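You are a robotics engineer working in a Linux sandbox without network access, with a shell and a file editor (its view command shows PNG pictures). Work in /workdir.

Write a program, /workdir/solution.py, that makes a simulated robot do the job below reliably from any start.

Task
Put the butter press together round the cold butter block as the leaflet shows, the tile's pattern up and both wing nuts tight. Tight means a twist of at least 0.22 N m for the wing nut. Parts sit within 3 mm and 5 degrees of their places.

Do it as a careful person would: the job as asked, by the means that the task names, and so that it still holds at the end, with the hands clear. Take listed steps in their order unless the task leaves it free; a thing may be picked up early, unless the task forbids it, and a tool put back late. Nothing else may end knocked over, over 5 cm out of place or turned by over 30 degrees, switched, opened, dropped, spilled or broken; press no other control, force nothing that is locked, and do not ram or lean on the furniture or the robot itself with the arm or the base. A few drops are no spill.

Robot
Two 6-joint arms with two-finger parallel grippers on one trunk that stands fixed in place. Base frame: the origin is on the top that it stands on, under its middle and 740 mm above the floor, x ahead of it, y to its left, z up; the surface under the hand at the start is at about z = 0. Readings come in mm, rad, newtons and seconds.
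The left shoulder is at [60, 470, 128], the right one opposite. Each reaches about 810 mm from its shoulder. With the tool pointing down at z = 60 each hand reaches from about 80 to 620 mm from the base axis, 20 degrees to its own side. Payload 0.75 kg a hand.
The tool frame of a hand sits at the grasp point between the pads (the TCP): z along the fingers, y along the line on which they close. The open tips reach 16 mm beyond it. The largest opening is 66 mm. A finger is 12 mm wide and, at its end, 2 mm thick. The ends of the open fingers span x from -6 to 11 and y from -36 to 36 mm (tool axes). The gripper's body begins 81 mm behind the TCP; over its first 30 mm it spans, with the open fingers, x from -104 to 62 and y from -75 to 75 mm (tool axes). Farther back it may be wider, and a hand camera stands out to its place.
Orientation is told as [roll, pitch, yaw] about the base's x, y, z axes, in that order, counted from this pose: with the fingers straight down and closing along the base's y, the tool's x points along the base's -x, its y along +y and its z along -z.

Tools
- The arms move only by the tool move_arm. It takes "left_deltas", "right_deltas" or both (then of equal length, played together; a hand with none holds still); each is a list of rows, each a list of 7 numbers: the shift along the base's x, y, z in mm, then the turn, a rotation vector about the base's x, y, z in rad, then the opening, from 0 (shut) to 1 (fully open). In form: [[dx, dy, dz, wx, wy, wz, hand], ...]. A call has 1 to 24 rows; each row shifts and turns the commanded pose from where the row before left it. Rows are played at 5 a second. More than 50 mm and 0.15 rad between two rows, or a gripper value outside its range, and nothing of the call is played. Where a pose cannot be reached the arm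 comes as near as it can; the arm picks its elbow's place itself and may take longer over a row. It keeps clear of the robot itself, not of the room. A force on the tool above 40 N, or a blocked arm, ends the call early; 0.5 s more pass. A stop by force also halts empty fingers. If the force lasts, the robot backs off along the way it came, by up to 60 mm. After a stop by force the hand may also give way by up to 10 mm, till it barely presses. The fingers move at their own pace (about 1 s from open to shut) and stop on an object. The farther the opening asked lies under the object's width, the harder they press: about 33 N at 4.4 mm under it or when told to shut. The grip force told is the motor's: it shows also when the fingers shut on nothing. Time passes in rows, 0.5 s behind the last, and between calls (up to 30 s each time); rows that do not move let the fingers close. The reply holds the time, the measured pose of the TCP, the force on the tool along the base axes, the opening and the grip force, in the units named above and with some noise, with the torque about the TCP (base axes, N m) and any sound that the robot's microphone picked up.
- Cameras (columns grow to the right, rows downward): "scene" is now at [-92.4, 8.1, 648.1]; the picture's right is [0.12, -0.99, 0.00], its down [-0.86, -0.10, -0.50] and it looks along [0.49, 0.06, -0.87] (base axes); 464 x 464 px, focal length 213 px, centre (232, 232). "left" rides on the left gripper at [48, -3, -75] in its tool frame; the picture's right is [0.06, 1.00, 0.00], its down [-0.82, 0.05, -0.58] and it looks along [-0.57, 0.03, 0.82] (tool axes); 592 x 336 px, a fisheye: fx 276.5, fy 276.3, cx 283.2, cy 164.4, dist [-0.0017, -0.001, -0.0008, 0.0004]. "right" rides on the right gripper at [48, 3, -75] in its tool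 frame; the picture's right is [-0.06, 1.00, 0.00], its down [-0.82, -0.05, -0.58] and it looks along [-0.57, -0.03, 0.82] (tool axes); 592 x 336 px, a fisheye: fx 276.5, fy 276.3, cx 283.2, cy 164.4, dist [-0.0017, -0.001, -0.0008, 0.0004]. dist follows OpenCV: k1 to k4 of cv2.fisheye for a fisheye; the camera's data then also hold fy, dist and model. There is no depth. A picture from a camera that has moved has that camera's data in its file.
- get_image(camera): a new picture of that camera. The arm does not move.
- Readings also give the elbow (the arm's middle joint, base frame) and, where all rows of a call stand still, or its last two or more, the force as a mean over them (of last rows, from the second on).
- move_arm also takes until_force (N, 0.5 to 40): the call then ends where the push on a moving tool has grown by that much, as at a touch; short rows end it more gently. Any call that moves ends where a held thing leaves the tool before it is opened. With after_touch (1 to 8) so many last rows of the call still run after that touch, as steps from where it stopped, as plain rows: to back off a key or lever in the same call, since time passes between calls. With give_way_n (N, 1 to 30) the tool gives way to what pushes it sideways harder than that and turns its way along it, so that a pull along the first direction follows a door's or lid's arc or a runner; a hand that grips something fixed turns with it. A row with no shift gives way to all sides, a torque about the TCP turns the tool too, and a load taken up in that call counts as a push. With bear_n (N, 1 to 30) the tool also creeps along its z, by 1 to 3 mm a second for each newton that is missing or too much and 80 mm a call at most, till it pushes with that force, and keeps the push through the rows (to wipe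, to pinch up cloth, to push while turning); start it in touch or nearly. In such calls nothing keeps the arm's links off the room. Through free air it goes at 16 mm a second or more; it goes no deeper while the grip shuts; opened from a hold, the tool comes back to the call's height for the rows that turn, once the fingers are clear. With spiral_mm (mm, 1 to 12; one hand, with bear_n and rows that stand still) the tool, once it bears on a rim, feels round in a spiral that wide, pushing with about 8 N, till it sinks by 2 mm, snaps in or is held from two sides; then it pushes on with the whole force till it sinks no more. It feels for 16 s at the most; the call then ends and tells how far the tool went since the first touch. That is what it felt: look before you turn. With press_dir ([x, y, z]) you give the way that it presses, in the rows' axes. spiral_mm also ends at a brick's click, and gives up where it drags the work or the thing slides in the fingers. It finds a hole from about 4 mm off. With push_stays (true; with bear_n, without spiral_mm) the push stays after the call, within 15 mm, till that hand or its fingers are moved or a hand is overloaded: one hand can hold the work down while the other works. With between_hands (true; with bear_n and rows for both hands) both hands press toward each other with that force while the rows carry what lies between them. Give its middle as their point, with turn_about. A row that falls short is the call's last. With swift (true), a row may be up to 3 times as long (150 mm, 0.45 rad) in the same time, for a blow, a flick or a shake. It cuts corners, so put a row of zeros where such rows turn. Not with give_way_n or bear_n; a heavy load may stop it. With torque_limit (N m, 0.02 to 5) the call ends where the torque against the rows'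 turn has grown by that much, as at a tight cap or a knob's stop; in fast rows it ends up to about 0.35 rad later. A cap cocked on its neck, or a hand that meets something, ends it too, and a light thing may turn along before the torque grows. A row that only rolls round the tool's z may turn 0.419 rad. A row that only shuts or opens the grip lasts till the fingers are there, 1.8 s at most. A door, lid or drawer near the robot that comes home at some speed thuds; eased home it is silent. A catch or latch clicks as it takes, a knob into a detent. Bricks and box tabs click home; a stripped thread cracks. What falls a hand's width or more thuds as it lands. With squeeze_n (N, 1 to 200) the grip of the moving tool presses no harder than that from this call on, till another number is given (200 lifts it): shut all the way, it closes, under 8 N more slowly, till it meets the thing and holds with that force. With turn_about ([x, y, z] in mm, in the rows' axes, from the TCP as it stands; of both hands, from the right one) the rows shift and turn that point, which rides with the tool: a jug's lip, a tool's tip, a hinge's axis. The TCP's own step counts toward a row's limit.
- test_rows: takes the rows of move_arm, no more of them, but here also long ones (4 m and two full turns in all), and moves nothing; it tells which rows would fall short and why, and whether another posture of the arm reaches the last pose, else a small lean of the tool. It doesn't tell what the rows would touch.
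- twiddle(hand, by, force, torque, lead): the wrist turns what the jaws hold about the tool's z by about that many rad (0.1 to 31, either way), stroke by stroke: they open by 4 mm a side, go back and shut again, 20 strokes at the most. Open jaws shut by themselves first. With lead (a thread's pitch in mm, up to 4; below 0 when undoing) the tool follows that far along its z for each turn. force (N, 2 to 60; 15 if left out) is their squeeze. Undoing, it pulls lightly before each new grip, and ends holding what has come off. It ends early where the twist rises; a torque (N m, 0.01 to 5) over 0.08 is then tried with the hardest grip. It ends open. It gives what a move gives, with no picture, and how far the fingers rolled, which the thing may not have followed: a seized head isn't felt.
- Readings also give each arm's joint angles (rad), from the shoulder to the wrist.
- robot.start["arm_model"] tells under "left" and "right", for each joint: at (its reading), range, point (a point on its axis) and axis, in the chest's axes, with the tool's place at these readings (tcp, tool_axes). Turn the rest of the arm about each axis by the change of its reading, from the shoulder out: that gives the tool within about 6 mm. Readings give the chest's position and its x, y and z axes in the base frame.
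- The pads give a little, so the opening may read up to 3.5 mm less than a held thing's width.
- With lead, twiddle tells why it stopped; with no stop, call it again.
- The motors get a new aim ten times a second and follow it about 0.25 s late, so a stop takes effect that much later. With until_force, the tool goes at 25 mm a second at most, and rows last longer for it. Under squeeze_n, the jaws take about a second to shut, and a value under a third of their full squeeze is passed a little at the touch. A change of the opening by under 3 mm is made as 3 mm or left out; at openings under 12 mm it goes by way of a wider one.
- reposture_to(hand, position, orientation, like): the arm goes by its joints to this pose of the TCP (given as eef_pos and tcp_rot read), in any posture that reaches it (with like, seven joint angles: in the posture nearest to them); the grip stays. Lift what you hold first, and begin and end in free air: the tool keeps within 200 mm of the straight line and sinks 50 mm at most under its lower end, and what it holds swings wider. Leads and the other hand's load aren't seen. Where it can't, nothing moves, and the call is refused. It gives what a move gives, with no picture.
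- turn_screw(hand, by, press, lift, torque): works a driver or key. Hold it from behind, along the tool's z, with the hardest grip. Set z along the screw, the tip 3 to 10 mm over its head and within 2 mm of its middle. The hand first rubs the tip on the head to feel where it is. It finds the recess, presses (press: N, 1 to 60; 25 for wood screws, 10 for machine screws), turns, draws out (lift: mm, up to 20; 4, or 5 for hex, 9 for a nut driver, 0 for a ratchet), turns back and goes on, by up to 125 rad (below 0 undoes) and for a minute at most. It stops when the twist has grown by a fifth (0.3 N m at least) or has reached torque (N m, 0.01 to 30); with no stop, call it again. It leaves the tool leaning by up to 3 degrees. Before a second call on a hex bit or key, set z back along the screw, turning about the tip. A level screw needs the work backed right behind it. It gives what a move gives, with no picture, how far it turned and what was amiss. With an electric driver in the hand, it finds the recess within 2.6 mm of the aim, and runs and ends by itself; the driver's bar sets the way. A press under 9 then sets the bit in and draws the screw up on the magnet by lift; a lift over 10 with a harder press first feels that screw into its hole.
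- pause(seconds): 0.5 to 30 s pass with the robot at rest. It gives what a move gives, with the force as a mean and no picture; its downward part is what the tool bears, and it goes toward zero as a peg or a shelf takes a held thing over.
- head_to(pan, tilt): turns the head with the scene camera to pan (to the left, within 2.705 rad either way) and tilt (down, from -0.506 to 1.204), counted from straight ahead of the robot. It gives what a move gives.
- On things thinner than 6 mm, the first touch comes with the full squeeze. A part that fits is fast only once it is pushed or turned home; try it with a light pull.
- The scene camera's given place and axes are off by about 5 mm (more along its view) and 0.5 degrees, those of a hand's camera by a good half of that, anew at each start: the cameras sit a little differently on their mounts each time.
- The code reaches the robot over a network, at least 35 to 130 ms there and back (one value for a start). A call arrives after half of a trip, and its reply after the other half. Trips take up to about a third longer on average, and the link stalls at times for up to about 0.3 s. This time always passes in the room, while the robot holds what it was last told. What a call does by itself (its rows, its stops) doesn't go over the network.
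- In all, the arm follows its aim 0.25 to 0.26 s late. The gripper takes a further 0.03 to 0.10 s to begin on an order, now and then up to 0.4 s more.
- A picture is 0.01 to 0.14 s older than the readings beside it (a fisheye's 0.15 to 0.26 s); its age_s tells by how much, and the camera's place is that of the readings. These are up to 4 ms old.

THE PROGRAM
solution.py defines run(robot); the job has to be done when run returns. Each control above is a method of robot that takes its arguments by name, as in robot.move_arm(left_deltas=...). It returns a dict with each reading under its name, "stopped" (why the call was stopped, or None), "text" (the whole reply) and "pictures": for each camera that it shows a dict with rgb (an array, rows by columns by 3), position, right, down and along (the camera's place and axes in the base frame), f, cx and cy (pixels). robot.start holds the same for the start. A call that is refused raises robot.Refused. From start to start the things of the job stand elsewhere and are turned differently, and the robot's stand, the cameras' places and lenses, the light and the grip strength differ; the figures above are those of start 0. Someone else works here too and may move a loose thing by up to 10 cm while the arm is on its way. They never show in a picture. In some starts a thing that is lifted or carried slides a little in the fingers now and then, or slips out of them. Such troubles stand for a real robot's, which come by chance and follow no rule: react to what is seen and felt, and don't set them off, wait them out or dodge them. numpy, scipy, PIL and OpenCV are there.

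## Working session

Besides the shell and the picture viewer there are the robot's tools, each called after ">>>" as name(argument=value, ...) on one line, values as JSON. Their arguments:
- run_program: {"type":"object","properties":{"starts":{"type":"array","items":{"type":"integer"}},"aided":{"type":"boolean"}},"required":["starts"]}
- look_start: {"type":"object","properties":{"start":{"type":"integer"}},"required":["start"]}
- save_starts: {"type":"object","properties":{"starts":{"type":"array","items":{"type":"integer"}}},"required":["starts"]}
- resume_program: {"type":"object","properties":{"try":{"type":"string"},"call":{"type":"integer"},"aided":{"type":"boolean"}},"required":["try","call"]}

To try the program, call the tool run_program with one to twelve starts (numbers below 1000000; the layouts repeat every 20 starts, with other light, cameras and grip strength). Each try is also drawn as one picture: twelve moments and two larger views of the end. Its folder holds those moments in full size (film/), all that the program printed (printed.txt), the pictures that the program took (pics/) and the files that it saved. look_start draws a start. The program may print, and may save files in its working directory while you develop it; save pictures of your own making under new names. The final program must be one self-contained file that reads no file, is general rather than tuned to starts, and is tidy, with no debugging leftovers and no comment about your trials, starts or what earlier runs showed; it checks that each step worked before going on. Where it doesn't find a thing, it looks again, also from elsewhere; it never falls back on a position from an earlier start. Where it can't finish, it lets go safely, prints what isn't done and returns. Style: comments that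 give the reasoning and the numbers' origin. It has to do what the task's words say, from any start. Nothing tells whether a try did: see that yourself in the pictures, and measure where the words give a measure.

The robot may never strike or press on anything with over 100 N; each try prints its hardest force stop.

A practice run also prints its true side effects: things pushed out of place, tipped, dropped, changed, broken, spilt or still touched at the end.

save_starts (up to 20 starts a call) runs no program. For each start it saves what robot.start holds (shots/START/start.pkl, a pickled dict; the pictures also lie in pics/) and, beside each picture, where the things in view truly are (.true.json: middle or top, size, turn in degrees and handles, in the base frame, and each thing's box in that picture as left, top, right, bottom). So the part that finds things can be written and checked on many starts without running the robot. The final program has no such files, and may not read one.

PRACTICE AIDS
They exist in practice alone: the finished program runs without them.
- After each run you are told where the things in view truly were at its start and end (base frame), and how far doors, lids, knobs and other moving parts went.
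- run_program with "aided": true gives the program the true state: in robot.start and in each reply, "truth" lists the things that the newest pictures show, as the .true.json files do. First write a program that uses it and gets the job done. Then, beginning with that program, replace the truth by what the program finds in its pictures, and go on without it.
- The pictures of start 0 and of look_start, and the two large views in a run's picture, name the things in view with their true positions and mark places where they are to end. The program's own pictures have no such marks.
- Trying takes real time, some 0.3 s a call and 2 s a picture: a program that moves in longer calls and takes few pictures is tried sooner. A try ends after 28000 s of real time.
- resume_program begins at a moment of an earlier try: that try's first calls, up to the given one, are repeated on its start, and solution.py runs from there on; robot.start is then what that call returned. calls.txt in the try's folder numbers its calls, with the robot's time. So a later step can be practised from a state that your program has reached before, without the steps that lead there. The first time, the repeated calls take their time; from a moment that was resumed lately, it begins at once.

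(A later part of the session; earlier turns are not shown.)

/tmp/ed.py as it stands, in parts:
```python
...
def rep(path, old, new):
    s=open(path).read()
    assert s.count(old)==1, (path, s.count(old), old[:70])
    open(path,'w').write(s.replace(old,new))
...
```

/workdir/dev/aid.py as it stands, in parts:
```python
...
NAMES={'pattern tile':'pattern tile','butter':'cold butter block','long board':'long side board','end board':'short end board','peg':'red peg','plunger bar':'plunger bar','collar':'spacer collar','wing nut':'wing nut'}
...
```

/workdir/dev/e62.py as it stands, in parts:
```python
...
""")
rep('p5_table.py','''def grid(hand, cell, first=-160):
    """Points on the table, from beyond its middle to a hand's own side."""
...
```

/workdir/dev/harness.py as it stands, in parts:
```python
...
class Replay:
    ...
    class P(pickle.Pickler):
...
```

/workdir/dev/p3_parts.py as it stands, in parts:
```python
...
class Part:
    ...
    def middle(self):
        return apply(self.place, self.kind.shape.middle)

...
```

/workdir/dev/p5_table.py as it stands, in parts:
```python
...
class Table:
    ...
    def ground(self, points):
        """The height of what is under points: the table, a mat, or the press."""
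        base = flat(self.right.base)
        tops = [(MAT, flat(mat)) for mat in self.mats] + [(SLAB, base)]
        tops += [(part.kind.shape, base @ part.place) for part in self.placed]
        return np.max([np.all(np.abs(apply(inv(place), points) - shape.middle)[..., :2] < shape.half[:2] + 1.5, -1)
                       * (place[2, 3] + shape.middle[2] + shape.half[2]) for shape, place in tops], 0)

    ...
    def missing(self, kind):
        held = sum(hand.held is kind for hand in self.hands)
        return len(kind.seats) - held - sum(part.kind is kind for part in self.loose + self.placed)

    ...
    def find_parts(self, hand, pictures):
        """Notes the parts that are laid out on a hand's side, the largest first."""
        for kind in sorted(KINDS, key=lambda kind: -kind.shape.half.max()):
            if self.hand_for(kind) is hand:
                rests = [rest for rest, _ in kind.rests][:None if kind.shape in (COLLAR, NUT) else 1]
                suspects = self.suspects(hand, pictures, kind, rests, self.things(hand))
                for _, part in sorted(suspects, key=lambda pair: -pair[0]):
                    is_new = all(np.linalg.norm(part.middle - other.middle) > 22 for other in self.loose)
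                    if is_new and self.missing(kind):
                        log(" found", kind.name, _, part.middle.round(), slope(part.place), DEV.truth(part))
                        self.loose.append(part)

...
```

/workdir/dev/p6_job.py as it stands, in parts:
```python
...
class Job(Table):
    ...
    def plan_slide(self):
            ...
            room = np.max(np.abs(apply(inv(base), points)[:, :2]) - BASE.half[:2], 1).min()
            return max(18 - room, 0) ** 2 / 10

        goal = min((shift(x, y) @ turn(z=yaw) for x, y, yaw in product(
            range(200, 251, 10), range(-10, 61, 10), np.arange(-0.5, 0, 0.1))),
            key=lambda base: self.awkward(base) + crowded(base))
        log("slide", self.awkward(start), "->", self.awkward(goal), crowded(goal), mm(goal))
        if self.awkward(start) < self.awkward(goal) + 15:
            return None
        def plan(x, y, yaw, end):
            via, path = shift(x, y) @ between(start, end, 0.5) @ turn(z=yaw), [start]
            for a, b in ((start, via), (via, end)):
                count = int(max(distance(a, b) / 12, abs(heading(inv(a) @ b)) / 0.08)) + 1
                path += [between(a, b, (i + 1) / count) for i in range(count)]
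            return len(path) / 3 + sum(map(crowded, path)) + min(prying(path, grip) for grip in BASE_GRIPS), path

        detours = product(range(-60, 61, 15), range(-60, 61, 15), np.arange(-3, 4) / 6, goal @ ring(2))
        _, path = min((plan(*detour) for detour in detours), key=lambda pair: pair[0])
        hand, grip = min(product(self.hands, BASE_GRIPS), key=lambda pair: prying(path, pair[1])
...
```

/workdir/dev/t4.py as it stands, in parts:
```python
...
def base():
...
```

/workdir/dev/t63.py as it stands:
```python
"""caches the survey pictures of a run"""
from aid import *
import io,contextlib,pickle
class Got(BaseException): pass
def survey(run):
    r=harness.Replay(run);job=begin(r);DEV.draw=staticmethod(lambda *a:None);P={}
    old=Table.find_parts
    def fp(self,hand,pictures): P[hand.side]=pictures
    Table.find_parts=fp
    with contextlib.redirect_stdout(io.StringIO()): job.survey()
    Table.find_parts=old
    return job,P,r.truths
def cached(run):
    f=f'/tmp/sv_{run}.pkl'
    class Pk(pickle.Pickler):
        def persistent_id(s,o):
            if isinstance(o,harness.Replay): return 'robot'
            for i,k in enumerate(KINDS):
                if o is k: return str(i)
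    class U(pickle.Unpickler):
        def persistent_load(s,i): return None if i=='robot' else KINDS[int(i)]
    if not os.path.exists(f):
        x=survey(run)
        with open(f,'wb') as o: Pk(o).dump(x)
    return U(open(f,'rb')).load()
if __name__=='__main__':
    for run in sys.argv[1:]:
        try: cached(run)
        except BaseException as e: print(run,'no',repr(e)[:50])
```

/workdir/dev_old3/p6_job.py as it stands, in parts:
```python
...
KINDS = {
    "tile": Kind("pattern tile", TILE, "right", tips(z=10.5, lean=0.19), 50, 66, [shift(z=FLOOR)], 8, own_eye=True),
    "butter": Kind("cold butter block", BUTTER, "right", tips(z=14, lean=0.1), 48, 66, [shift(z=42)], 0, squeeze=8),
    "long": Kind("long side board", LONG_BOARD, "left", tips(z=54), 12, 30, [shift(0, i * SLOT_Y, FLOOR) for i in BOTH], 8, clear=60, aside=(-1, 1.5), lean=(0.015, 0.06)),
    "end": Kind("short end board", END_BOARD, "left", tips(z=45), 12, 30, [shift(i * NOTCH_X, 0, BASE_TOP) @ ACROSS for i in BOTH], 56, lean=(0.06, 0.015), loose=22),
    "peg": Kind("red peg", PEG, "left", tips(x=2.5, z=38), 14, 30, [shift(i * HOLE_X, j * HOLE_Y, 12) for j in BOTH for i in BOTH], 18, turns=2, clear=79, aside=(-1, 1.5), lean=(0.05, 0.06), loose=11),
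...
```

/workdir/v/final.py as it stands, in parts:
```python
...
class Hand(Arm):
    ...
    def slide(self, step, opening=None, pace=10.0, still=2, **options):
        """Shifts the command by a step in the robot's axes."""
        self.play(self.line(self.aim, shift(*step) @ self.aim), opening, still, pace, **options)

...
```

```bash
cd /workdir/dev; cat p2_vision.py
```

```text
from p1_arm import *  # DEV

# ---------------------------------------------------------------------------
# Shapes, and fitting their edges to a picture
# ---------------------------------------------------------------------------


class Shape:
    """A solid of plates (a convex outline in x and z, counterclockwise, and its
    two faces' y) and upright cylinders (x, y, radius, z0, z1), less cuts and
    bores of the same kinds, with points strewn along its edges."""

    def __init__(self, plates=(), rounds=(), cuts=(), bores=(), lines=(), spacing=3.0):
        self.rounds = np.reshape([*rounds, *bores], (-1, 5)).astype(float)
        self.signs = np.repeat([1, -1, 1, -1], [len(plates), len(cuts), len(rounds), len(bores)])
        self.flanks, self.spacing = rounds, spacing
        faces, seams = [], []
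        for outline, *sides in (*plates, *cuts):
            near, far = (np.insert(np.array(outline, float), 1, y, axis=1) for y in sides)
            along = np.roll(near, -1, axis=0) - near
            out = np.cross((0, 1, 0), along) / np.linalg.norm(along, axis=1, keepdims=True)
            planes = np.r_[np.c_[out, np.sum(out * near, 1)], [(0, -1, 0, -sides[0]), (0, 1, 0, sides[1])]]
            faces.append(np.resize(planes, (8, 4)))
            for i in range(len(near)):
                seams += [(near[i], near[i] + along[i], out[i], planes[-2, :3]),
                          (far[i], far[i] + along[i], out[i], planes[-1, :3]), (near[i], far[i], out[i], out[i - 1])]
        self.faces = np.reshape(faces, (-1, 8, 4))
        points, ways = [], []
        for a, b, first, second in seams:
            on, way = self.strew(a, b)
            keep = self.is_edge(on, first, second)
            points.append(on[keep]), ways.append(way[keep])
        for x, y, radius, *levels in self.rounds:
            angle = np.linspace(0, 2 * np.pi, max(16, int(2 * np.pi * radius / spacing)), False)
            out = np.c_[np.cos(angle), np.sin(angle), 0 * angle]
            for z in levels:
                on = radius * out + (x, y, z)
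                keep = self.is_edge(on, out, np.eye(3)[2])
                points.append(on[keep]), ways.append(np.cross(out, (0, 0, 1))[keep])
        for ends in lines:
            on, way = self.strew(*np.array(ends, float))
            points.append(on), ways.append(way)
        self.points, self.ways = np.vstack(points), np.vstack(ways)
        self.middle, self.half = (self.points.min(0) + self.points.max(0)) / 2, np.ptp(self.points, axis=0) / 2

    def strew(self, a, b):
        length = np.linalg.norm(b - a)
        count = max(2, int(length / self.spacing))
        share = (np.arange(count)[:, None] + 0.5) / count
        return a + share * (b - a), np.tile((b - a) / length, (count, 1))

    def across_faces(self, vectors):
        return np.tensordot(vectors, self.faces[..., :3], (1, 2))

    def holds(self, points):
        p = points[:, None]
        in_plate = np.all(self.across_faces(points) < self.faces[..., 3], axis=2)
        x, y, radius, low, high = self.rounds.T
        in_round = (np.hypot(p[..., 0] - x, p[..., 1] - y) < radius) & (p[..., 2] > low) & (p[..., 2] < high)
        return np.c_[in_plate, in_round] @ self.signs > 0

    def is_edge(self, points, a, b):
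        """Of the four quarters round a true edge, one or three are solid."""
        return sum(self.holds(points + 0.1 * (i * a + j * b)) * 1 for i in (-1, 1) for j in (-1, 1)) % 2 == 1

    def hides(self, points, eye):
        """Whether the line of sight to each point runs through the solid."""
        p, ray = points[:, None], (eye - points + 1e-6)[:, None]
        outward = self.across_faces(ray[:, 0])
        cross = (self.faces[..., 3] - self.across_faces(points)) / outward
        enter, leave = np.where(outward < 0, cross, 0).max(2), np.where(outward > 0, cross, 1).min(2)
        off, flat = p[..., :2] - self.rounds[:, :2], ray[..., :2]
        square = np.sum(flat * flat, 2)
        middle = -np.sum(off * flat, 2) / square
        half = np.sqrt(np.maximum(middle ** 2 - (np.sum(off * off, 2) - self.rounds[:, 2] ** 2) / square, 0))
        a, b = (self.rounds[:, 3] - p[..., 2]) / ray[..., 2], (self.rounds[:, 4] - p[..., 2]) / ray[..., 2]
        enter = np.c_[enter, np.maximum(middle - half, np.minimum(a, b))]
        leave = np.c_[leave, np.minimum(middle + half, np.maximum(a, b))]
        inside = np.maximum(np.minimum(leave, 1) - np.maximum(enter, 0), 0) @ self.signs
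        return inside * np.linalg.norm(ray[:, 0], axis=1) > 0.3

    def edges(self, eye):
        """The edge points that an eye sees, and the way the edge runs at each."""
        points, ways = [self.points], [self.ways]
        for x, y, radius, low, high in self.flanks:
            toward = np.arctan2(eye[1] - y, eye[0] - x)
            aside = np.arccos(min(1, radius / (np.hypot(eye[0] - x, eye[1] - y) + 1e-6)))
            for angle in (toward - aside, toward + aside):
                foot = np.array([x + radius * np.cos(angle), y + radius * np.sin(angle), 0])
                on, way = self.strew(foot + (0, 0, low), foot + (0, 0, high))
                points.append(on), ways.append(way)
        points, ways = np.vstack(points), np.vstack(ways)
        seen = ~self.hides(points, eye)
        return points[seen], ways[seen]


def sample(image, pixels, how=cv2.INTER_LINEAR):
    """The image's values at an array of pixel places (a by b by 2)."""
    return cv2.remap(image, pixels.astype(np.float32), None, how)


# A fit's pose; the share of the edges in view that agree with it; the share
# of the edges that are in view; and what it tells, as an information matrix.
Fit = namedtuple("Fit", "place score share told")
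# A tint is a range of red less green and one of green less blue, both as
# shares of the sum of the three.
ANY_TINT = (-1.0, 1.0), (-1.0, 1.0)


class Picture:
    """A hand camera's picture, and where the camera was."""

    def __init__(self, data, camera=np.eye(4)):
        self.data, self.camera, self.rgb = data, camera, data["rgb"]
        self.focal, self.centre = np.float32([[data["f"], data["fy"]], [data["cx"], data["cy"]]])
        self.dist = np.float32(data["dist"])
        # The lens leaves the corners black, beyond about 1.06 rad from the axis.
        self.free = np.zeros(self.rgb.shape[:2], np.uint8)
        cv2.circle(self.free, tuple(map(int, self.centre)), int(1.06 * data["f"]), 1, -1)
        self.free[:3] = self.free[-3:] = self.free[:, :3] = self.free[:, -3:] = 0
        # Shapes, with their poses, that may stand in front of what is looked for.
        self.others = []

    def project(self, points):
        return self.lens(apply(inv(self.camera), points))

    def lens(self, points):
        """Pixels of points in the camera's axes, by OpenCV's fisheye model."""
        radius = np.hypot(points[..., 0], points[..., 1]) + 1e-9
        angle = np.arctan2(radius, points[..., 2])
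        k, square = self.dist, np.minimum(angle * angle, 1.7)
        bent = angle * (1 + square * (k[0] + square * (k[1] + square * (k[2] + square * k[3]))))
        return points[..., :2] * (bent / radius)[..., None] * self.focal + self.centre

    def cover(self, points, margin=3):
        """The free part of the picture, less the outline round these points."""
        hull = cv2.convexHull(np.rint(self.project(points)).astype(np.int32))
        free = cv2.fillConvexPoly(self.free.copy(), hull, 0)
        return cv2.polylines(free, [hull], True, 0, 2 * margin)

    def outline(self, shape, place):
        """A shape's edge points in free view, their pixels and normals, and
        their share of all that face the camera."""
        points, ways = shape.edges((inv(place) @ self.camera)[:3, 3])
        pixels = self.project(apply(place, points))
        along = self.project(apply(place, points + 0.1 * ways)) - pixels
        along /= np.linalg.norm(along, axis=1, keepdims=True) + 1e-12
        seen = sample(self.free, pixels[None], cv2.INTER_NEAREST)[0] > 0
        for other, where in self.others:
            seen[seen] = ~other.hides(apply(inv(where) @ place, points[seen]), (inv(where) @ self.camera)[:3, 3])
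        return points[seen], pixels[seen], along[seen] @ [[0, 1], [-1, 0]], seen.mean()

    def near(self, tint):
        """1 within 3 px of a tint, else 0."""
        red, green, blue = cv2.GaussianBlur(np.float32(self.rgb), (0, 0), 1).transpose(2, 0, 1)
        chroma = np.dstack([red - green, green - blue]) / (red + green + blue + 30)[..., None]
        return cv2.dilate(cv2.inRange(chroma, *zip(*tint)), np.ones((7, 7))) / np.float32(255)

    def yellowed(self):
        """A copy in greys that tell how yellow each pixel is. Butter has 20 to
        60 levels less blue than red and green; a halo in glare has up to 8."""
        red, green, blue = cv2.GaussianBlur(np.float32(self.rgb), (0, 0), 0.7).transpose(2, 0, 1)
        yellow = cv2.morphologyEx((red + green) / 2 - blue - 1.8 * np.abs(red - green), cv2.MORPH_OPEN, np.ones((3, 3)))
        picture = copy(self)
        picture.rgb = np.dstack([20 + 200 * np.clip((yellow - 1) / 50, 0, 1) ** 0.7] * 3)
        return picture

    @lru_cache(maxsize=12)
    def slopes(self, blur=0):
        """The slopes of the three colours to the right and downward. They
        count against the brightness round them, so that shade hides no edge."""
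        if blur:
            return [cv2.GaussianBlur(image, (0, 0), blur) for image in self.slopes()]
        rgb = np.float32(self.rgb)
        smooth = cv2.GaussianBlur(rgb, (0, 0), 0.7)
        gain = 20 / (cv2.GaussianBlur(rgb @ np.full(3, 1 / 3, np.float32), (0, 0), 6)[..., None] + 40)
        return [cv2.Sobel(smooth, -1, 1, 0) * gain, cv2.Sobel(smooth, -1, 0, 1) * gain]

    def match(self, pixels, normals, reach):
        """For each edge point, how far along its normal the picture has an
        edge (a near and strong one is preferred), how clear that is, and on
        which side it is brighter."""
        steps = np.arange(-2 * reach - 1, 2 * reach + 1.1, 0.5)
        across = pixels[:, None] + steps[:, None] * normals[:, None]
        along = normals[:, None] @ [[0, 1], [-1, 0]]
        slope_across = sum(sample(image, across + offset * along, cv2.INTER_CUBIC) * normals[:, axis, None, None]
                           for offset in (-1, 0, 1) for axis, image in enumerate(self.slopes()))
        strength = np.linalg.norm(slope_across, axis=2) / 3
        before, here, after = strength[:, :-2], strength[:, 1:-1], strength[:, 2:]
        merit = ((here > before) & (here >= after)) * here / (here + 10) * np.exp(-0.5 * (steps[1:-1] / reach) ** 2)
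        best = np.arange(len(pixels)), merit.argmax(1)
        before, here, after, found = before[best], here[best], after[best], merit[best] > 0
        offset = steps[best[1] + 1] + found * 0.25 * (before - after) / np.minimum(before - 2 * here + after, -1e-6)
        bright_side = slope_across[best[0], best[1] + 1].sum(1) / (27 ** 0.5 * here + 1e-6)
        return offset, found * here ** 2 / (here ** 2 + 25), bright_side


def fit(pictures, shape, guess, doubt, start=None, farthest=2.5):
    """The pose near a guess at which a shape's edges lie on the pictures'.
    `doubt` is the guess's spread: three turns and three shifts, along the
    shape's axes and about its middle."""
    # A seventh unknown is how far bright faces spill over their edges, in px.
    place, prior = guess if start is None else start, np.diag(1 / np.square([*doubt, 0.25]))
    middle = shift(*shape.middle)
    for reach in (*np.geomspace(farthest, 1, int(2 * farthest) + 1), 1):
        rows, shares = [], []
        for picture in pictures:
            points, pixels, normals, share = picture.outline(shape, place)
            shares.append(share)
            if len(points) >= 12:
                offset, clear, bright_side = picture.match(pixels, normals, reach)
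                moved = picture.project(apply(place, points[:, None] + 0.01 * np.eye(3)))
                pull = np.einsum("nij,nj->ni", moved - pixels[:, None], normals) / 0.01
                # Neighbouring points err alike, so all count as 60 of 0.4 px.
                worth = np.full(len(points), min(1, 60 / len(points)) / 0.4 ** 2)
                rows.append(np.c_[offset, clear, worth, np.cross(points - shape.middle, pull), pull, -bright_side])
        if not rows:
            return Fit(guess, 0.0, 0.0, np.zeros((6, 6)))
        (offset, clear, worth), jacobian = np.vstack(rows)[:, :3].T, np.vstack(rows)[:, 3:]
        step, away = np.zeros(7), np.r_[six(inv(guess @ middle) @ place @ middle), 0]
        for _ in range(3):
            weight = worth * clear / (1 + (2 * (offset - jacobian @ step) / reach) ** 2)
            told = jacobian.T @ (weight[:, None] * jacobian)
            step = np.linalg.solve(told + prior, jacobian.T @ (weight * offset) - prior @ away)
        place = place @ middle @ nudge(step[:6]) @ inv(middle)
    return Fit(place, float(np.mean(clear * np.exp(-(offset - jacobian @ step) ** 2))), max(shares), told[:6, :6])


def lattice(pictures, shape, guess, doubt, size=20000, tries=4):
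    """Tries a lattice of poses out to twice the doubt. Returns the best few
    that differ, as (merit, pose), and the lattice's pitch in px."""
    views = []
    for picture in pictures:
        points, pixels, normals, _ = picture.outline(shape, guess)
        if len(points) >= 12:
            every = slice(None, None, len(points) * len(pictures) // 120 + 1)
            views.append((picture, points[every] - shape.middle, pixels[every], normals[every]))
    if not views:
        return [(0.0, guess)], 1.5
    middle = guess @ shift(*shape.middle)
    # How the points move across their edges with each of the six freedoms;
    # the lattice runs along the mixes of these that move them most.
    nudged = [middle @ nudge(step) for step in 0.01 * np.diag(doubt)]
    moves = np.hstack([[np.sum((picture.project(apply(place, points)) - pixels) * normals, 1) for place in nudged]
                       for picture, points, pixels, normals in views]).T / 0.01
    _, sizes, mixes = np.linalg.svd(moves / np.sqrt(len(moves)), full_matrices=False)
    pitch = 1.5
    while np.prod(2 * np.rint(2 * sizes / pitch) + 1) > size:
        pitch *= 1.05
    grid = np.meshgrid(*[np.arange(-n, n + 1) * 2 / (n + 0.5) for n in np.rint(2 * sizes / pitch)])
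    mixed = np.stack(grid, -1).reshape(-1, 6)
    steps = mixed @ mixes * doubt
    spun = Rotation.from_rotvec(steps[:, :3]).as_matrix()
    merit = np.zeros(len(steps))
    for (picture, points, _, normals), first in product(views, range(0, len(steps), 1000)):
        some, seen = slice(first, first + 1000), inv(picture.camera) @ middle
        where = picture.lens(np.float32(points) @ np.float32(seen[:3, :3] @ spun[some]).transpose(0, 2, 1)
                             + np.float32(apply(seen, steps[some, None, 3:])))
        across = sum(sample(image, where) * np.float32(normals[:, axis, None])
                     for axis, image in enumerate(picture.slopes(round(2 * pitch) / 4)))
        strength = np.sqrt(np.einsum("ijk,ijk->ij", across, across))
        free = sample(picture.free, where, cv2.INTER_NEAREST)
        merit[some] += np.where(free, strength / (strength + 12 / pitch), 0.2).sum(1) / len(moves)
    found = []
    for _ in range(min(tries, len(merit))):
        best = merit.argmax()
        found.append((merit[best], middle @ nudge(steps[best]) @ shift(*-shape.middle)))
        merit[np.linalg.norm((mixed - mixed[best]) * sizes, axis=1) < 2.5] = 0
    return found, pitch


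def search(pictures, shape, guess, doubt, tries=4, size=20000):
    """As fit, for a guess too rough for it."""
    starts, pitch = lattice(pictures, shape, guess, doubt, size, tries)
    return best_of(fit(pictures, shape, guess, doubt, start, pitch + 1) for _, start in starts)


def best_of(fits):
    return max(fits, key=lambda found: found.score)


def orient(pictures, shape, middle, turns, doubt, tries=5):
    """As search, for a thing that may lie in any of several ways."""
    starts = [(*found[0], pitch) for found, pitch in (
        lattice(pictures, shape, shift(*middle) @ way @ shift(*-shape.middle), doubt, 1500, 1) for way in turns)]
    starts.sort(key=lambda start: -start[0])
    return best_of(search(pictures, shape, place, np.multiply(doubt, [1, 1, 1, 0.5, 0.5, 0.5]), 2, 3000)
                   for _, place, _ in starts[:tries])


def edge_maps(pictures, grid, tint):
    """How clear an edge of each of eight directions, beside a tint, is at each
    point of a grid in the room. In the mean over the pictures, only edges that
    really lie at the grid's height stay sharp."""
    total, count = np.zeros((8, *grid.shape[:2]), np.float32), np.zeros(grid.shape[:2], np.float32)
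    for picture in pictures:
        pixels = picture.project(grid).astype(np.float32)
        to_eye = picture.camera[:3, 3] - grid
        steep = to_eye[..., 2] > 0.65 * np.linalg.norm(to_eye[..., :2], axis=2)
        free = steep & (sample(picture.free, pixels, cv2.INTER_NEAREST) > 0)
        # The picture's slopes, turned from its own axes to the grid's.
        slopes = [sample(image, pixels)[free] for image in picture.slopes()]
        ways = [np.gradient(pixels, axis=axis)[free] for axis in (0, 1)]
        scale = np.sqrt(np.sum(np.square(ways), (0, 2)) / 2)[:, None] + 1e-6
        gx, gy = ((slopes[0] * way[:, :1] + slopes[1] * way[:, 1:]) / scale for way in ways)
        xx, xy, yy = np.sum([gx * gx, gx * gy, gy * gy], 2) * sample(picture.near(tint), pixels)[free]
        for i, angle in enumerate(np.arange(8) * np.pi / 8):
            along = np.maximum((xx - yy) * np.cos(2 * angle) + 2 * xy * np.sin(2 * angle), 0) / (xx + yy + 60)
            total[i][free] += along * along
        count += free
    return (total + 0.02) / (count + 0.3)


def scan(pictures, shape, attitude, ground, count, turns=2, tint=ANY_TINT):
    """The likeliest poses of a shape on a grid of ground points, by the
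    outline that it has from above. Returns (merit, pose) pairs."""
    cell = ground[1, 0, 0] - ground[0, 0, 0]
    attitude = shift(*-apply(attitude, shape.middle)[:2], -apply(attitude, shape.points)[:, 2].min()) @ attitude
    points, ways = shape.edges(apply(inv(attitude), (0, 0, 5000)))
    points, ways = apply(attitude, points), ways @ attitude[:3, :3].T
    level = np.percentile(points[:, 2], 75)
    keep = np.flatnonzero((np.abs(points[:, 2] - level) < 6) & (np.abs(ways[:, 2]) < 0.5))
    keep = keep[::len(keep) // 70 + 1]
    reach = int(np.linalg.norm(points[keep, :2], axis=1).max() / cell) + 2
    maps = [np.pad(cv2.GaussianBlur(cv2.dilate(image, np.ones((2, 2))), (0, 0), 0.6), reach)
            for image in edge_maps(pictures, ground + (0, 0, level), tint)]
    rows, columns = ground.shape[:2]
    yaws = np.linspace(0, 2 * np.pi / turns, int(4 * reach / turns) + 1, False)
    best, best_yaw = np.zeros((2, rows, columns), np.float32)
    for yaw in yaws:
        cells = np.rint(apply(turn(z=yaw), points[keep])[:, :2] / cell).astype(int) + reach
        bins = np.rint((np.arctan2(ways[keep, 1], ways[keep, 0]) + yaw) * 8 / np.pi + 4).astype(int) % 8
        merit = sum(maps[i][x:x + rows, y:y + columns] for i, (x, y) in zip(bins, cells)) / len(keep)
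        best_yaw[merit > best], best = yaw, np.maximum(merit, best)
    found = []
    for _ in range(count):
        row, column = np.unravel_index(best.argmax(), best.shape)
        found.append((best[row, column], shift(*ground[row, column]) @ turn(z=best_yaw[row, column]) @ attitude))
        cv2.circle(best, (int(column), int(row)), int(20 / cell), 0, -1)
    return found
```

```bash
cd /workdir/dev; sed -n 330,700p p6_job.py
```

```text
        foot = flat(hand.base) @ shift(*(inv(hand.base) @ hand.tool @ hand.foot)[:3, 3])
        middle, hand.aim = inv(foot) @ hand.tool, hand.read()

        def height():
            return self.over(hand, seat)[2, 3]

        def wiggle(row, size=1):
            x, y, spin = size * np.sin(2 * np.pi * row / np.array([48, -12, 8]))
            back = lean * np.clip(row / 12 - 1, 0, 1)
            return hand.command(foot @ shift(*sweep * (x, y))
                                @ turn(back[1], -back[0], min(2 / kind.shape.half[0], 0.04) * spin) @ middle)

        row, before = 0, 0
        trace = []  # DEV
        while height() > kind.loose and row < 32 + 2 * (kind.entry - kind.loose):
            before = height()
            hand.play([wiggle(row + i + 1) for i in range(6)], **FEEL)
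            row += 6
            trace.append(f"{height():.1f}({self.over(hand, seat)[0, 3]:.1f},{self.over(hand, seat)[1, 3]:.1f})")  # DEV
            while kind.loose < height() < before - 5:
                before, row = height(), max(row, 24)
                hand.play([wiggle(row, 0)], still=4, **FEEL)
                trace.append(f"d{height():.1f}")  # DEV
        # What is in is let down rather than dropped.
        before = max(before, kind.loose + 1)
        while kind.drop < height() < before - 1:
            before = height()
            hand.play([wiggle(24, 0)], still=1 + 2 * (before > 12), **FEEL)
            trace.append(f"h{height():.1f}/{hand.force[2]:.0f}")  # DEV
        log("  ", *trace)
        # The arm gives by 1 mm for 2 N; the command comes up by as much.
        hand.play([shift(z=max(hand.force[2], 0) / 2) @ wiggle(24, 0)], pace=3, still=1)
        hand.aim = hand.read()

    def put(self, hand, seat):
        kind, obstacles = hand.held, self.obstacles(hand)
        # Outward from the middle of the press, or else toward the shoulder.
        outward = np.where(seat[:2, 3], np.sign(seat[:2, 3]), (-1, hand.outward))
        lean = outward * kind.lean

        def tool_at(seat, height, across=0.0):
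            return (hand.base @ shift(*outward * np.add(kind.aside, (0, across)), height) @ shift(*seat[:3, 3])
                    @ turn(-lean[1], lean[0]) @ pose(seat[:3, :3]) @ inv(hand.grip))

        seat = min((seat @ spin for spin in ring(kind.turns)),
                   key=lambda seat: self.trouble(hand, tool_at(seat, kind.loose), kind.width + 4, obstacles))
        # A part that goes down past others keeps off them at first. It does so
        # along the arm, so that the shoulder need not swing back afterwards.
        along = (hand.base @ seat)[:2, 3] - hand.shoulder[:2]
        passes = kind.hover > kind.entry + 10
        off = shift(*3.5 * passes * np.sign(along @ hand.base[:2, 1] * outward[1]) * along / np.linalg.norm(along))
        self.go(hand, tool_at(seat, kind.hover + 15))
        for across in ACROSS:
            hand.settle(tool_at(seat, kind.hover + 3), within=2, tries=2)
            self.measure(hand)
            hand.settle(off @ tool_at(seat, kind.hover, across), within=0.8)
            if passes:
                for tool in (off @ tool_at(seat, kind.entry + 22, across), tool_at(seat, kind.entry + 4, across)):
                    hand.aim = between(hand.aim, hand.read(), 0.7)
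                    hand.play([hand.command(tool)], pace=8, still=2)
            log(" hover", across, mm(self.over(hand, seat)))
            if np.hypot(*self.over(hand, seat)[:2, 3]) > 12:
                raise Mishap(f"the {kind.name} sits too askew in the fingers to reach its place")
            self.feel_in(hand, seat, lean, outward * kind.sweep)
            log(" ->", mm(self.over(hand, seat)))
            # The part may have slid up in the fingers instead of going down.
            if self.over(hand, seat)[2, 3] < kind.loose + 3:
                self.measure(hand, low=True)
            place = self.over(hand, seat)
            highest = place[2, 3] + np.abs(place[2, :2]) @ kind.shape.half[:2]
            if highest < kind.loose + 3 and np.hypot(*place[:2, 3]) < (5 if lean.any() else 1.6):
                break
            hand.rise(kind.hover + 3 - place[2, 3])
        else:
            raise Mishap(f"the {kind.name} does not go in")
        # The fingers open wide only when they are clear of the neighbours.
        hand.held, self.astray = None, hand.tool[:3, 3]
        hand.play([], kind.width + 4, still=5)
        hand.rise(18, pace=5)
        hand.slide((0, 0, 30), still=0)
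        if not self.sits(hand, kind, seat):
            raise Mishap(f"the {kind.name} is not in its place")

    def sits(self, hand, kind, seat):
        """Whether a part is seen in its seat, if need be from a second side.
        One that is seen beside or above it is noted as loose."""
        pictures, shape = [], kind.shape
        spin = 0.3 if shape is NUT else 0.02
        for _ in range(2):
            self.look_at(hand, Part(kind, hand.base @ seat), *pictures)
            picture = self.hide(self.see_base(hand, ROUGHLY))
            picture.camera = inv(hand.base) @ picture.camera
            picture.others = [(other, inv(hand.base) @ place) for other, place in picture.others]
            pictures.append(picture)
            found = search(pictures, shape, seat, [0.02, 0.02, spin, 1.5, 1.5, 2])
            if found.score < 0.7:
                high = search(pictures, shape, shift(z=10) @ seat, [0.08, 0.08, max(spin, 0.05), 4, 4, 8], 8)
                found = high if high.score > found.score + 0.1 and high.place[2, 3] > seat[2, 3] - 3 else found
            for picture in pictures: DEV.draw(self, picture, shape, found.place)  # DEV
            miss = inv(seat @ shift(*shape.middle)) @ found.place @ shift(*shape.middle)
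            log(" sits", found.score, found.share, mm(miss), DEV.truth(Part(kind, hand.base @ found.place)))
            # A part that has missed its seat rests at least 8 mm higher with
            # one end. Only the butter has nothing to guide it sideways.
            down = miss[2, 3] + np.abs(miss[2, :2]) @ shape.half[:2] < 5 and slope(miss) < 0.15
            if found.score > kind.seated and down and np.hypot(*miss[:2, 3]) < (3.5 if any(kind.sweep) else 2.5):
                self.placed.append(Part(kind, shift(*seat[:3, 3]) @ turn(z=heading(found.place))))
                return True
        if found.score > kind.seated:
            self.loose.append(Part(kind, hand.base @ found.place))
        return False

    def fetch(self, kind):
        """Takes up a part of a kind, and returns the hand that holds it."""
        while self.missing(kind):
            self.look_for(kind)
        # First what lies on the press, then what is nearest.
        hand = self.hand_for(kind)
        part = min((part for part in self.loose if part.kind is kind),
                   key=lambda part: hand.gap(part.middle) - 1000 * (distance(part.place, hand.base) < 150))
        hand = self.hand_to_fetch(part, hand)
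        self.other(hand).park() if kind.own_eye else self.watch(self.other(hand))
        self.pick(hand, part)
        return hand

    def fit_part(self, kind, seat):
        log("==", kind.name, seat[:2, 3], "call", self.robot.n, "t", self.right.readings["t"])
        hand = self.hand_for(kind)
        if self.missing(kind) and np.linalg.norm(self.astray - (hand.base @ seat)[:3, 3]) < 120:
            # What was lost over its seat may have fallen into it.
            self.other(hand).park()
            if self.sits(hand, kind, seat):
                return
        self.put(self.fetch(kind), seat)

    # -- The butter in its box ----------------------------------------------

    def see_butter(self, hand):
        """How far the butter is off the middle. Seen from straight above, none
        of its edges is behind a board."""
        butter = next(part for part in self.placed if part.kind.shape is BUTTER)
        eye = flat(hand.base) @ shift(z=255)
        views = [Grip(5 * (lean + 0.5), eye @ pointing_down(yaw, lean) @ shift(*-hand.mount[:3, 3]))
                 for yaw in (0, np.pi) for lean in (-0.5, -0.4)]
        self.go(hand, self.choose(hand, views).tool, FULL_OPENING)
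        hand.slide((0, 0, 0))
        picture = self.hide(self.see_base(hand, ROUGHLY), butter)
        found = search([picture], BUTTER, hand.base @ butter.place, [0.003, 0.003, 0.02, 2.5, 2.5, 0.3])
        DEV.draw(self, picture, BUTTER, found.place)  # DEV
        log(" butter", found.score, found.share, mm(inv(hand.base) @ found.place), DEV.butter())
        if found.score < 0.5:
            raise Mishap("the butter is not seen in its box")
        return (found.place - hand.base)[:3, 3] * (1, 1, 0)

    def draw_butter(self, hand, step):
        """Draws the butter along by its top, which sticks to the fingertips
        more than it does to the tile. Only the wrist moves: its friction is
        worth 1 mm at the tips, and that of the shoulder 5 mm."""
        ways = [Grip(0, hand.base @ spin @ tips(z=BUTTER_TOP + 6), opening=20) for spin in ring(2)]
        over = self.choose(hand, ways).tool
        self.go(hand, shift(z=20) @ over, 20)
        hand.settle(over, within=1.5, tries=2)
        hand.play([], still=6, **FEEL)
        hand.aim, start, length = hand.read(), (hand.tool @ hand.foot)[:3, 3], np.linalg.norm(step)
        wrist = shift(*apply(hand.aim, (0, 0, -WRIST_TO_TCP)))
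        swing = wrist @ turn(*0.003 * np.cross(hand.aim[:3, 2], step / length)) @ inv(wrist)
        trace = []  # DEV
        for _ in range(14):
            hand.play([swing @ hand.aim])
            trace.append(((hand.tool @ hand.foot)[:3, 3] - start).round(1))  # DEV
            if ((hand.tool @ hand.foot)[:3, 3] - start) @ step / length > 0.8 * length:
                break
        log("  drawn", step, *trace[-2:], len(trace), hand.force)
        hand.rise(20, pace=4)

    def centre_butter(self):
        """The boards have shoved the butter about on their way in, and the bar
        may add 1 mm to that."""
        self.right.park()
        for allowed in (1.3, 1.3, 1.5, 1.5, 1.8, 1.8):
            miss = self.see_butter(self.left)
            if np.linalg.norm(miss) < allowed:
                return
            self.draw_butter(self.left, -miss)
        raise Mishap("the butter does not come to the middle")

    # -- The wing nuts ------------------------------------------------------

    def see_nut(self, hand, nut, spin):
        """Sees how a nut is turned. Its height follows from that, and better
        than from the picture. Returns how far the base has been dragged."""
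        picture, guess = self.hide(hand.look(), nut), hand.base @ nut.place
        found = search([picture], NUT, guess, [0.01, 0.01, spin, 1.5, 1.5, 2])
        if found.score < 0.6:
            wide = orient([picture], NUT, apply(guess, NUT.middle), ring(8, np.pi), [0.02, 0.02, 0.2, 4, 4, 4])
            found = wide if wide.score > found.score + 0.05 else found
        DEV.draw(self, picture, NUT, found.place)  # DEV
        log("  nut", found.score, mm(inv(guess) @ found.place)[2:], nut.place[2, 3] - COLLAR_TOP, DEV.truth(Part(nut.kind, found.place)))
        if found.score < 0.45:
            raise Mishap("a wing nut is not seen on its rod")
        drift = found.place[:2, 3] - guess[:2, 3]
        hand.base = shift(*drift) @ hand.base
        nut.place = nut.place @ screwed(QUARTER - (heading(inv(guess) @ found.place) + QUARTER) % np.pi)
        return drift

    def stroke(self, hand, nut, angle):
        """Turns the nut that a hand holds. Tells whether it has become tight."""
        first = hand.wrist
        snug = hand.roll(angle, 0.3 if nut.place[2, 3] > COLLAR_TOP + 1.5 else 0.1,
                         sink=-screwed(angle)[2, 3], torque_limit=0.12)
        log(" stroke", angle, hand.wrist - first, hand.width, hand.force, hand.twist, snug)
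        trace = []  # DEV
        # Small steps, since the soft wrist winds up by some 4 N m a radian.
        for _ in range(snug * int((first + angle + 0.25 - hand.wrist) / 0.05)):
            hand.roll(0.05, 0.06, still=2)
            trace.append(f"{hand.wrist - first:.2f}:{hand.twist:.2f}/{hand.width:.1f}{hand.readings.pop('sound', '')}")  # DEV
            if hand.twist > TIGHT:
                break
        if trace: log("  ", *trace)  # DEV
        tight = snug and hand.twist > TIGHT
        nut.place = nut.place @ screwed(hand.wrist - first)
        if snug:
            hand.roll(-0.1, 0.06)
        return tight

    def screw(self, nut, lowest=None):
        """Turns a nut down in half turns till it is tight, or at a height."""
        log("== screw", lowest, "call", self.robot.n, "t", self.right.readings["t"])
        hand = self.hand_for(nut.kind)
        self.find_base()
        self.other(hand).park()
        obstacles, bias = self.obstacles(hand, nut), np.zeros(3)

        def tool_at(wrist):
            tool = shift(*bias) @ hand.base @ nut.place @ ON_HUB
            return tool @ turn(z=wrist - hand.joints(tool)[5])

        def start():
            """The wrist's angle at which the fingers are square to the wings."""
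            return end - np.pi - 0.3 + (hand.joints(hand.base @ nut.place @ ON_HUB)[5] - end + 0.3) % np.pi

        # All strokes end at the wrist's angle that leaves the most room.
        end = min(np.arange(0.6, 2.7, 0.2), key=lambda end: sum(
            self.trouble(hand, tool_at(end - back), 56, obstacles) for back in np.linspace(0, 3.4, 8)))
        self.go(hand, shift(z=40) @ tool_at(start()), 60)
        self.see_base(hand, ROUGHLY)
        self.see_nut(hand, nut, 0.15)
        for _ in range(26):
            if abs(start() - hand.wrist) > 0.5:
                hand.roll(start() - hand.wrist, 0.4, still=2)
            hand.play([hand.command(tool_at(start()))], 56, pace=8, still=1)
            # Far out, friction may hold the arm 6 mm too high or too low.
            if distance(hand.tool, tool_at(start())) > 2.5:
                log("  resettle", mm(inv(tool_at(start())) @ hand.tool))
                hand.settle(tool_at(start()), rise=6, within=1.2, tries=3)
            hand.play([], 0, still=5, squeeze_n=200)
            if abs(hand.width - 16) > 3:
                # Lower down is the wider collar, and higher up the thinner rod.
                log("  missed", hand.width)
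                bias[2] += 3 * np.sign(hand.width - 16)
                hand.play([], 56, still=4)
                self.see_nut(hand, nut, 0.3)
                continue
            left = (nut.place[2, 3] - lowest) * 2 * np.pi / PITCH if lowest else np.inf
            done = left < end - hand.wrist + 0.5
            done |= self.stroke(hand, nut, np.clip(left, 0, end - hand.wrist))
            hand.play([], 56, still=4)
            if done:
                self.see_nut(hand, nut, 0.4)
                return hand.rise(35)
            hand.roll(start() - hand.wrist, 0.4, still=2)
            # A hand that turns beside the rod's axis drags the base along.
            bias[:2] -= 0.4 * self.see_nut(hand, nut, 0.1)
            hand.aim = between(hand.aim, hand.read(), 0.8)
        raise Mishap("a wing nut does not get tight")

    def tighten(self, first, second):
        """One nut alone would only rock the bar, so the first stops at its
        height. Then they take turns till one of them hardly gives any more."""
        self.persist(self.screw, first, COLLAR_TOP - 0.2)
        for nut in (second, first) * 4:
            before = nut.place[2, 3]
            self.persist(self.screw, nut)
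            log(" gave", before - nut.place[2, 3])
            if before - nut.place[2, 3] < PITCH / 8:
                return
        raise Mishap("the wing nuts do not stay tight")

    # -- The whole ----------------------------------------------------------

    def recover(self):
        """After a mishap: frees and lifts the hands, and lays down their loads."""
        for hand in self.hands:
            hand.aim = hand.read()
            if hand.held:
                hand.play([], still=5)
            if hand.has_lost():
                hand.held, self.astray = None, hand.tool[:3, 3]
            if not hand.held:
                hand.play([], hand.width + 10, still=4)
            if hand.tool[2, 3] < 170:
                hand.rise(min(170 - hand.tool[2, 3], 80))
        for hand in self.hands:
            if hand.held:
                self.lay_down(hand)

    def persist(self, step, *arguments):
        """Does a step, and does it again after each mishap."""
        for attempt in range(ATTEMPTS):
            try:
                if attempt:
                    self.recover()
                if attempt and self.mats:
                    self.find_base()
                return step(*arguments)
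            except Mishap as mishap:
                print(f"Trouble: {mishap}.")
        raise Mishap("too many attempts have failed")

    def assemble(self):
        self.persist(self.survey)
        DEV.save("survey", self)  # DEV
        self.persist(self.slide_base)
        DEV.save("slid", self)  # DEV
        for kind in KINDS:
            if kind.shape is BAR:
                self.persist(self.centre_butter)
            for seat in kind.seats:
                self.persist(self.fit_part, kind, seat)
                DEV.save(f"{len(self.placed)}", self)  # DEV
        self.tighten(*self.placed[-2:])

    def left_to_do(self):
        counts = {kind.name: len(kind.seats) - sum(part.kind is kind for part in self.placed) for kind in KINDS}
        steps = [f"putting in {count} x {name}" for name, count in counts.items() if count]
        return [*steps, "tightening the wing nuts"]

    def withdraw(self):
        """Lays down what is still held, and takes both hands clear."""
        for _ in range(3):
            try:
                self.recover()
                for hand in self.hands:
                    hand.park()
                return
            except Mishap as mishap:
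                print(f"Trouble: {mishap}.")
        print("The hands could not be taken clear.")


def run(robot):
    job = Job(robot)
    try:
        job.assemble()
        print("The butter press is together, and both wing nuts are tight.")
    except Mishap as mishap:
        print(f"Giving up: {mishap}. Not done: {', '.join(job.left_to_do())}.")
    job.withdraw()
```

```bash
cd /workdir/dev; cat ed.py; cat aid.py; cat slide.py; ls /tmp/sv_* 2>/dev/null; ls /workdir/runs | tail -40
```

```text
import sys
def rep(path, old, new):
    s=open(path).read()
    assert s.count(old)==1, (path, s.count(old), old[:70])
    open(path,'w').write(s.replace(old,new))
def span(path, first, nxt, new):
    """replace from the text `first` up to (not including) the text `nxt`"""
    s=open(path).read()
    assert s.count(first)==1,(path,s.count(first),first)
    i=s.index(first); j=s.index(nxt,i+len(first)) if nxt else len(s)
    open(path,'w').write(s[:i]+new+s[j:])
from p6_job import *
import harness,sys,os
NAMES={'pattern tile':'pattern tile','butter':'cold butter block','long board':'long side board','end board':'short end board','peg':'red peg','plunger bar':'plunger bar','collar':'spacer collar','wing nut':'wing nut'}
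class T: robot=None;seen={};job=None
def draw(job,picture,shape,place):
    picture.drawn=getattr(picture,'drawn',[])+[picture.outline(shape,place)[1]]
    im=cv2.resize(picture.rgb.astype(np.uint8),None,fx=2,fy=2,interpolation=cv2.INTER_CUBIC)
    for k,u in enumerate(picture.drawn):
        for a in u: cv2.circle(im,tuple(((a+.5)*2-.5).round().astype(int)),1,[(0,0,255),(255,0,255),(0,255,255)][k%3],-1)
    cv2.imwrite(f'm_{picture.n:04d}.jpg',im[::-1,::-1,::-1],[cv2.IMWRITE_JPEG_QUALITY,80])
def truth(part):
    """the nearest true thing of that kind, as last told"""
    tr=T.robot.truths
    if part is None: return [(t['centre'],t['yaw']) for t in tr if 'base' in t['name']][:1] or ''
    ts=[t for t in tr if t['name']==NAMES[part.kind.name]]
    if not ts: return ''
    t=min(ts,key=lambda t:np.linalg.norm(t['centre']-part.middle));d=part.middle-t['centre']
    return f"T[{d[0]:.0f},{d[1]:.0f},{d[2]:.0f}|z{t['centre'][2]:.0f} y{t['yaw']:.0f} t{t.get('tilt',0):.0f}]"
_snap=Hand.snap
def snap(self):
    p=_snap(self);p.n=self.robot.n;return p
Hand.snap=snap
DEV.draw=staticmethod(draw);DEV.truth=staticmethod(truth);DEV.save=staticmethod(lambda name,job:harness.save(name,job.robot,job,KINDS))
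def begin(robot):
    T.robot=robot;T.job=Job(robot);return T.job
def resume(run,name,robot):
    T.robot=robot;job=T.job=harness.restore(run,name,robot,KINDS);job.right.readings.update(robot.start);return job
def report(job):
    """true poses of the placed parts, counted from the true base"""
    tr=T.robot.truths;b=[t for t in tr if 'base' in t['name']]
    if not b: return
    B=shift(*b[0]['centre'][:2])@turn(z=np.radians(b[0]['yaw']))
    print('TRUE',*[f"{t['name'].split()[-1][:4]}({c[0]:.0f},{c[1]:.0f},{c[2]:.0f},t{t.get('tilt',0):.0f})" for t in tr if t['name'] in NAMES.values() for c in [apply(inv(B),t['centre'])] if abs(c[0])<125 and abs(c[1])<68])
def butter():
    tr=T.robot.truths;b=[t for t in tr if 'press base' in t['name']];u=[t for t in tr if 'block' in t['name']]
    if not b or not u: return ''
    y=np.radians((b[0]['yaw']+90)%180-90);return 'T'+str(apply(inv(shift(*b[0]['centre'][:2])@turn(z=y)),u[0]['centre'])[:2].round(1))
DEV.butter=staticmethod(butter)
import sys; sys.path.insert(0,'/workdir/dev')
from aid import *
def main(robot):
    job=begin(robot)
    job.persist(job.survey);job.persist(job.slide_base);job.withdraw();print(mm(job.right.base))
def run(robot): harness.go(robot,main)
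/tmp/sv_039_start61.pkl
/tmp/sv_039_start63.pkl
/tmp/sv_039_start64.pkl
/tmp/sv_039_start65.pkl
/tmp/sv_039_start66.pkl
/tmp/sv_039_start67.pkl
/tmp/sv_039_start68.pkl
/tmp/sv_039_start69.pkl
/tmp/sv_039_start70.pkl
/tmp/sv_039_start71.pkl
/tmp/sv_040_start62.pkl
/tmp/sv_040_start65.pkl
/tmp/sv_040_start72.pkl
/tmp/sv_040_start73.pkl
/tmp/sv_040_start74.pkl
/tmp/sv_040_start75.pkl
/tmp/sv_040_start78.pkl
/tmp/sv_040_start79.pkl
/tmp/sv_040_start80.pkl
/tmp/sv_040_start81.pkl
/tmp/sv_040_start82.pkl
/tmp/sv_040_start83.pkl
/tmp/sv_043_start101.pkl
/tmp/sv_043_start103.pkl
/tmp/sv_043_start105.pkl
/tmp/sv_043_start107.pkl
/tmp/sv_043_start108.pkl
/tmp/sv_043_start109.pkl
/tmp/sv_043_start110.pkl
/tmp/sv_043_start114.pkl
/tmp/sv_043_start116.pkl
/tmp/sv_043_start117.pkl
/tmp/sv_043_start118.pkl
/tmp/sv_043_start119.pkl
/tmp/sv_045_start141.pkl
044_start117
044_start120
044_start122
044_start123
044_start124
044_start126
044_start131
044_start132
044_start133
044_start135
045_start140
045_start141
045_start142
045_start143
045_start144
045_start145
045_start146
045_start147
045_start148
045_start149
045_start150
045_start151
046_start200
046_start201
046_start202
046_start203
046_start204
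046_start205
046_start206
046_start207
046_start208
046_start209
046_start210
046_start211
047_start118
047_start200
047_start201
047_start61
047_start81
tmp
```

```bash
cd /workdir/dev; python3 - <<'E'
from ed import *
rep('p5_table.py','''        """Notes the parts that are laid out on a hand's side, the largest first."""
''','''        """Notes the parts that are laid out on a hand's side, the largest first.
        They lie on the mats or the table, which are 22 mm lower than the base."""
''')
rep('p5_table.py','''                    if is_new and self.missing(kind):
''','''                    if is_new and self.ground(part.middle) < 20 and self.missing(kind):
''')
rep('p6_job.py','''            return None
        def plan(''','''            return None

        def plan(''')
E
cat > t79.py <<'E'
"""first survey: found against truth"""
from t63 import *
for run in sys.argv[1:]:
    try: job,P,tr=cached(run)
    except BaseException as e: print(run,'no',repr(e)[:60]);continue
    DEV.draw=staticmethod(lambda *a:None);DEV.truth=staticmethod(lambda p:'')
    with contextlib.redirect_stdout(io.StringIO()):
        for hand in job.hands: job.find_parts(hand,P[hand.side])
    bad=[]
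    for part in job.loose:
        ts=[t for t in tr if t['name']==NAMES[part.kind.name]]
        d=min([np.linalg.norm((t['centre']-part.middle)[:2]) for t in ts],default=999)
        if d>12: bad.append((part.kind.name,part.middle.round(),round(d)))
    print(run,len(job.loose),'missing',[(k.name,job.missing(k)) for k in KINDS if job.missing(k)],'bad',bad,flush=True)
E
(timeout 560 python3 t79.py 045_start14{0,1,2,3,4,5} 047_start{200,201} > /tmp/a.txt 2>&1 &) ; timeout 560 python3 t79.py 045_start14{6,7,8,9} 045_start15{0,1} 047_start{61,81}; sleep 5; cat /tmp/a.txt
```

```text
045_start146 15 missing [] bad []
045_start147 15 missing [] bad []
045_start148 15 missing [] bad []
045_start149 15 missing [] bad []
045_start150 15 missing [] bad []
045_start151 15 missing [] bad []
047_start61 15 missing [] bad []
047_start81 15 missing [] bad []
045_start140 15 missing [] bad []
045_start141 15 missing [] bad []
045_start142 15 missing [] bad []
045_start143 15 missing [] bad []
045_start144 15 missing [] bad []
045_start145 15 missing [] bad []
047_start200 15 missing [] bad []
047_start201 15 missing [] bad []
```

```bash
cd /workdir; cp dev/slide.py solution.py
```

```text
(no output)
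```

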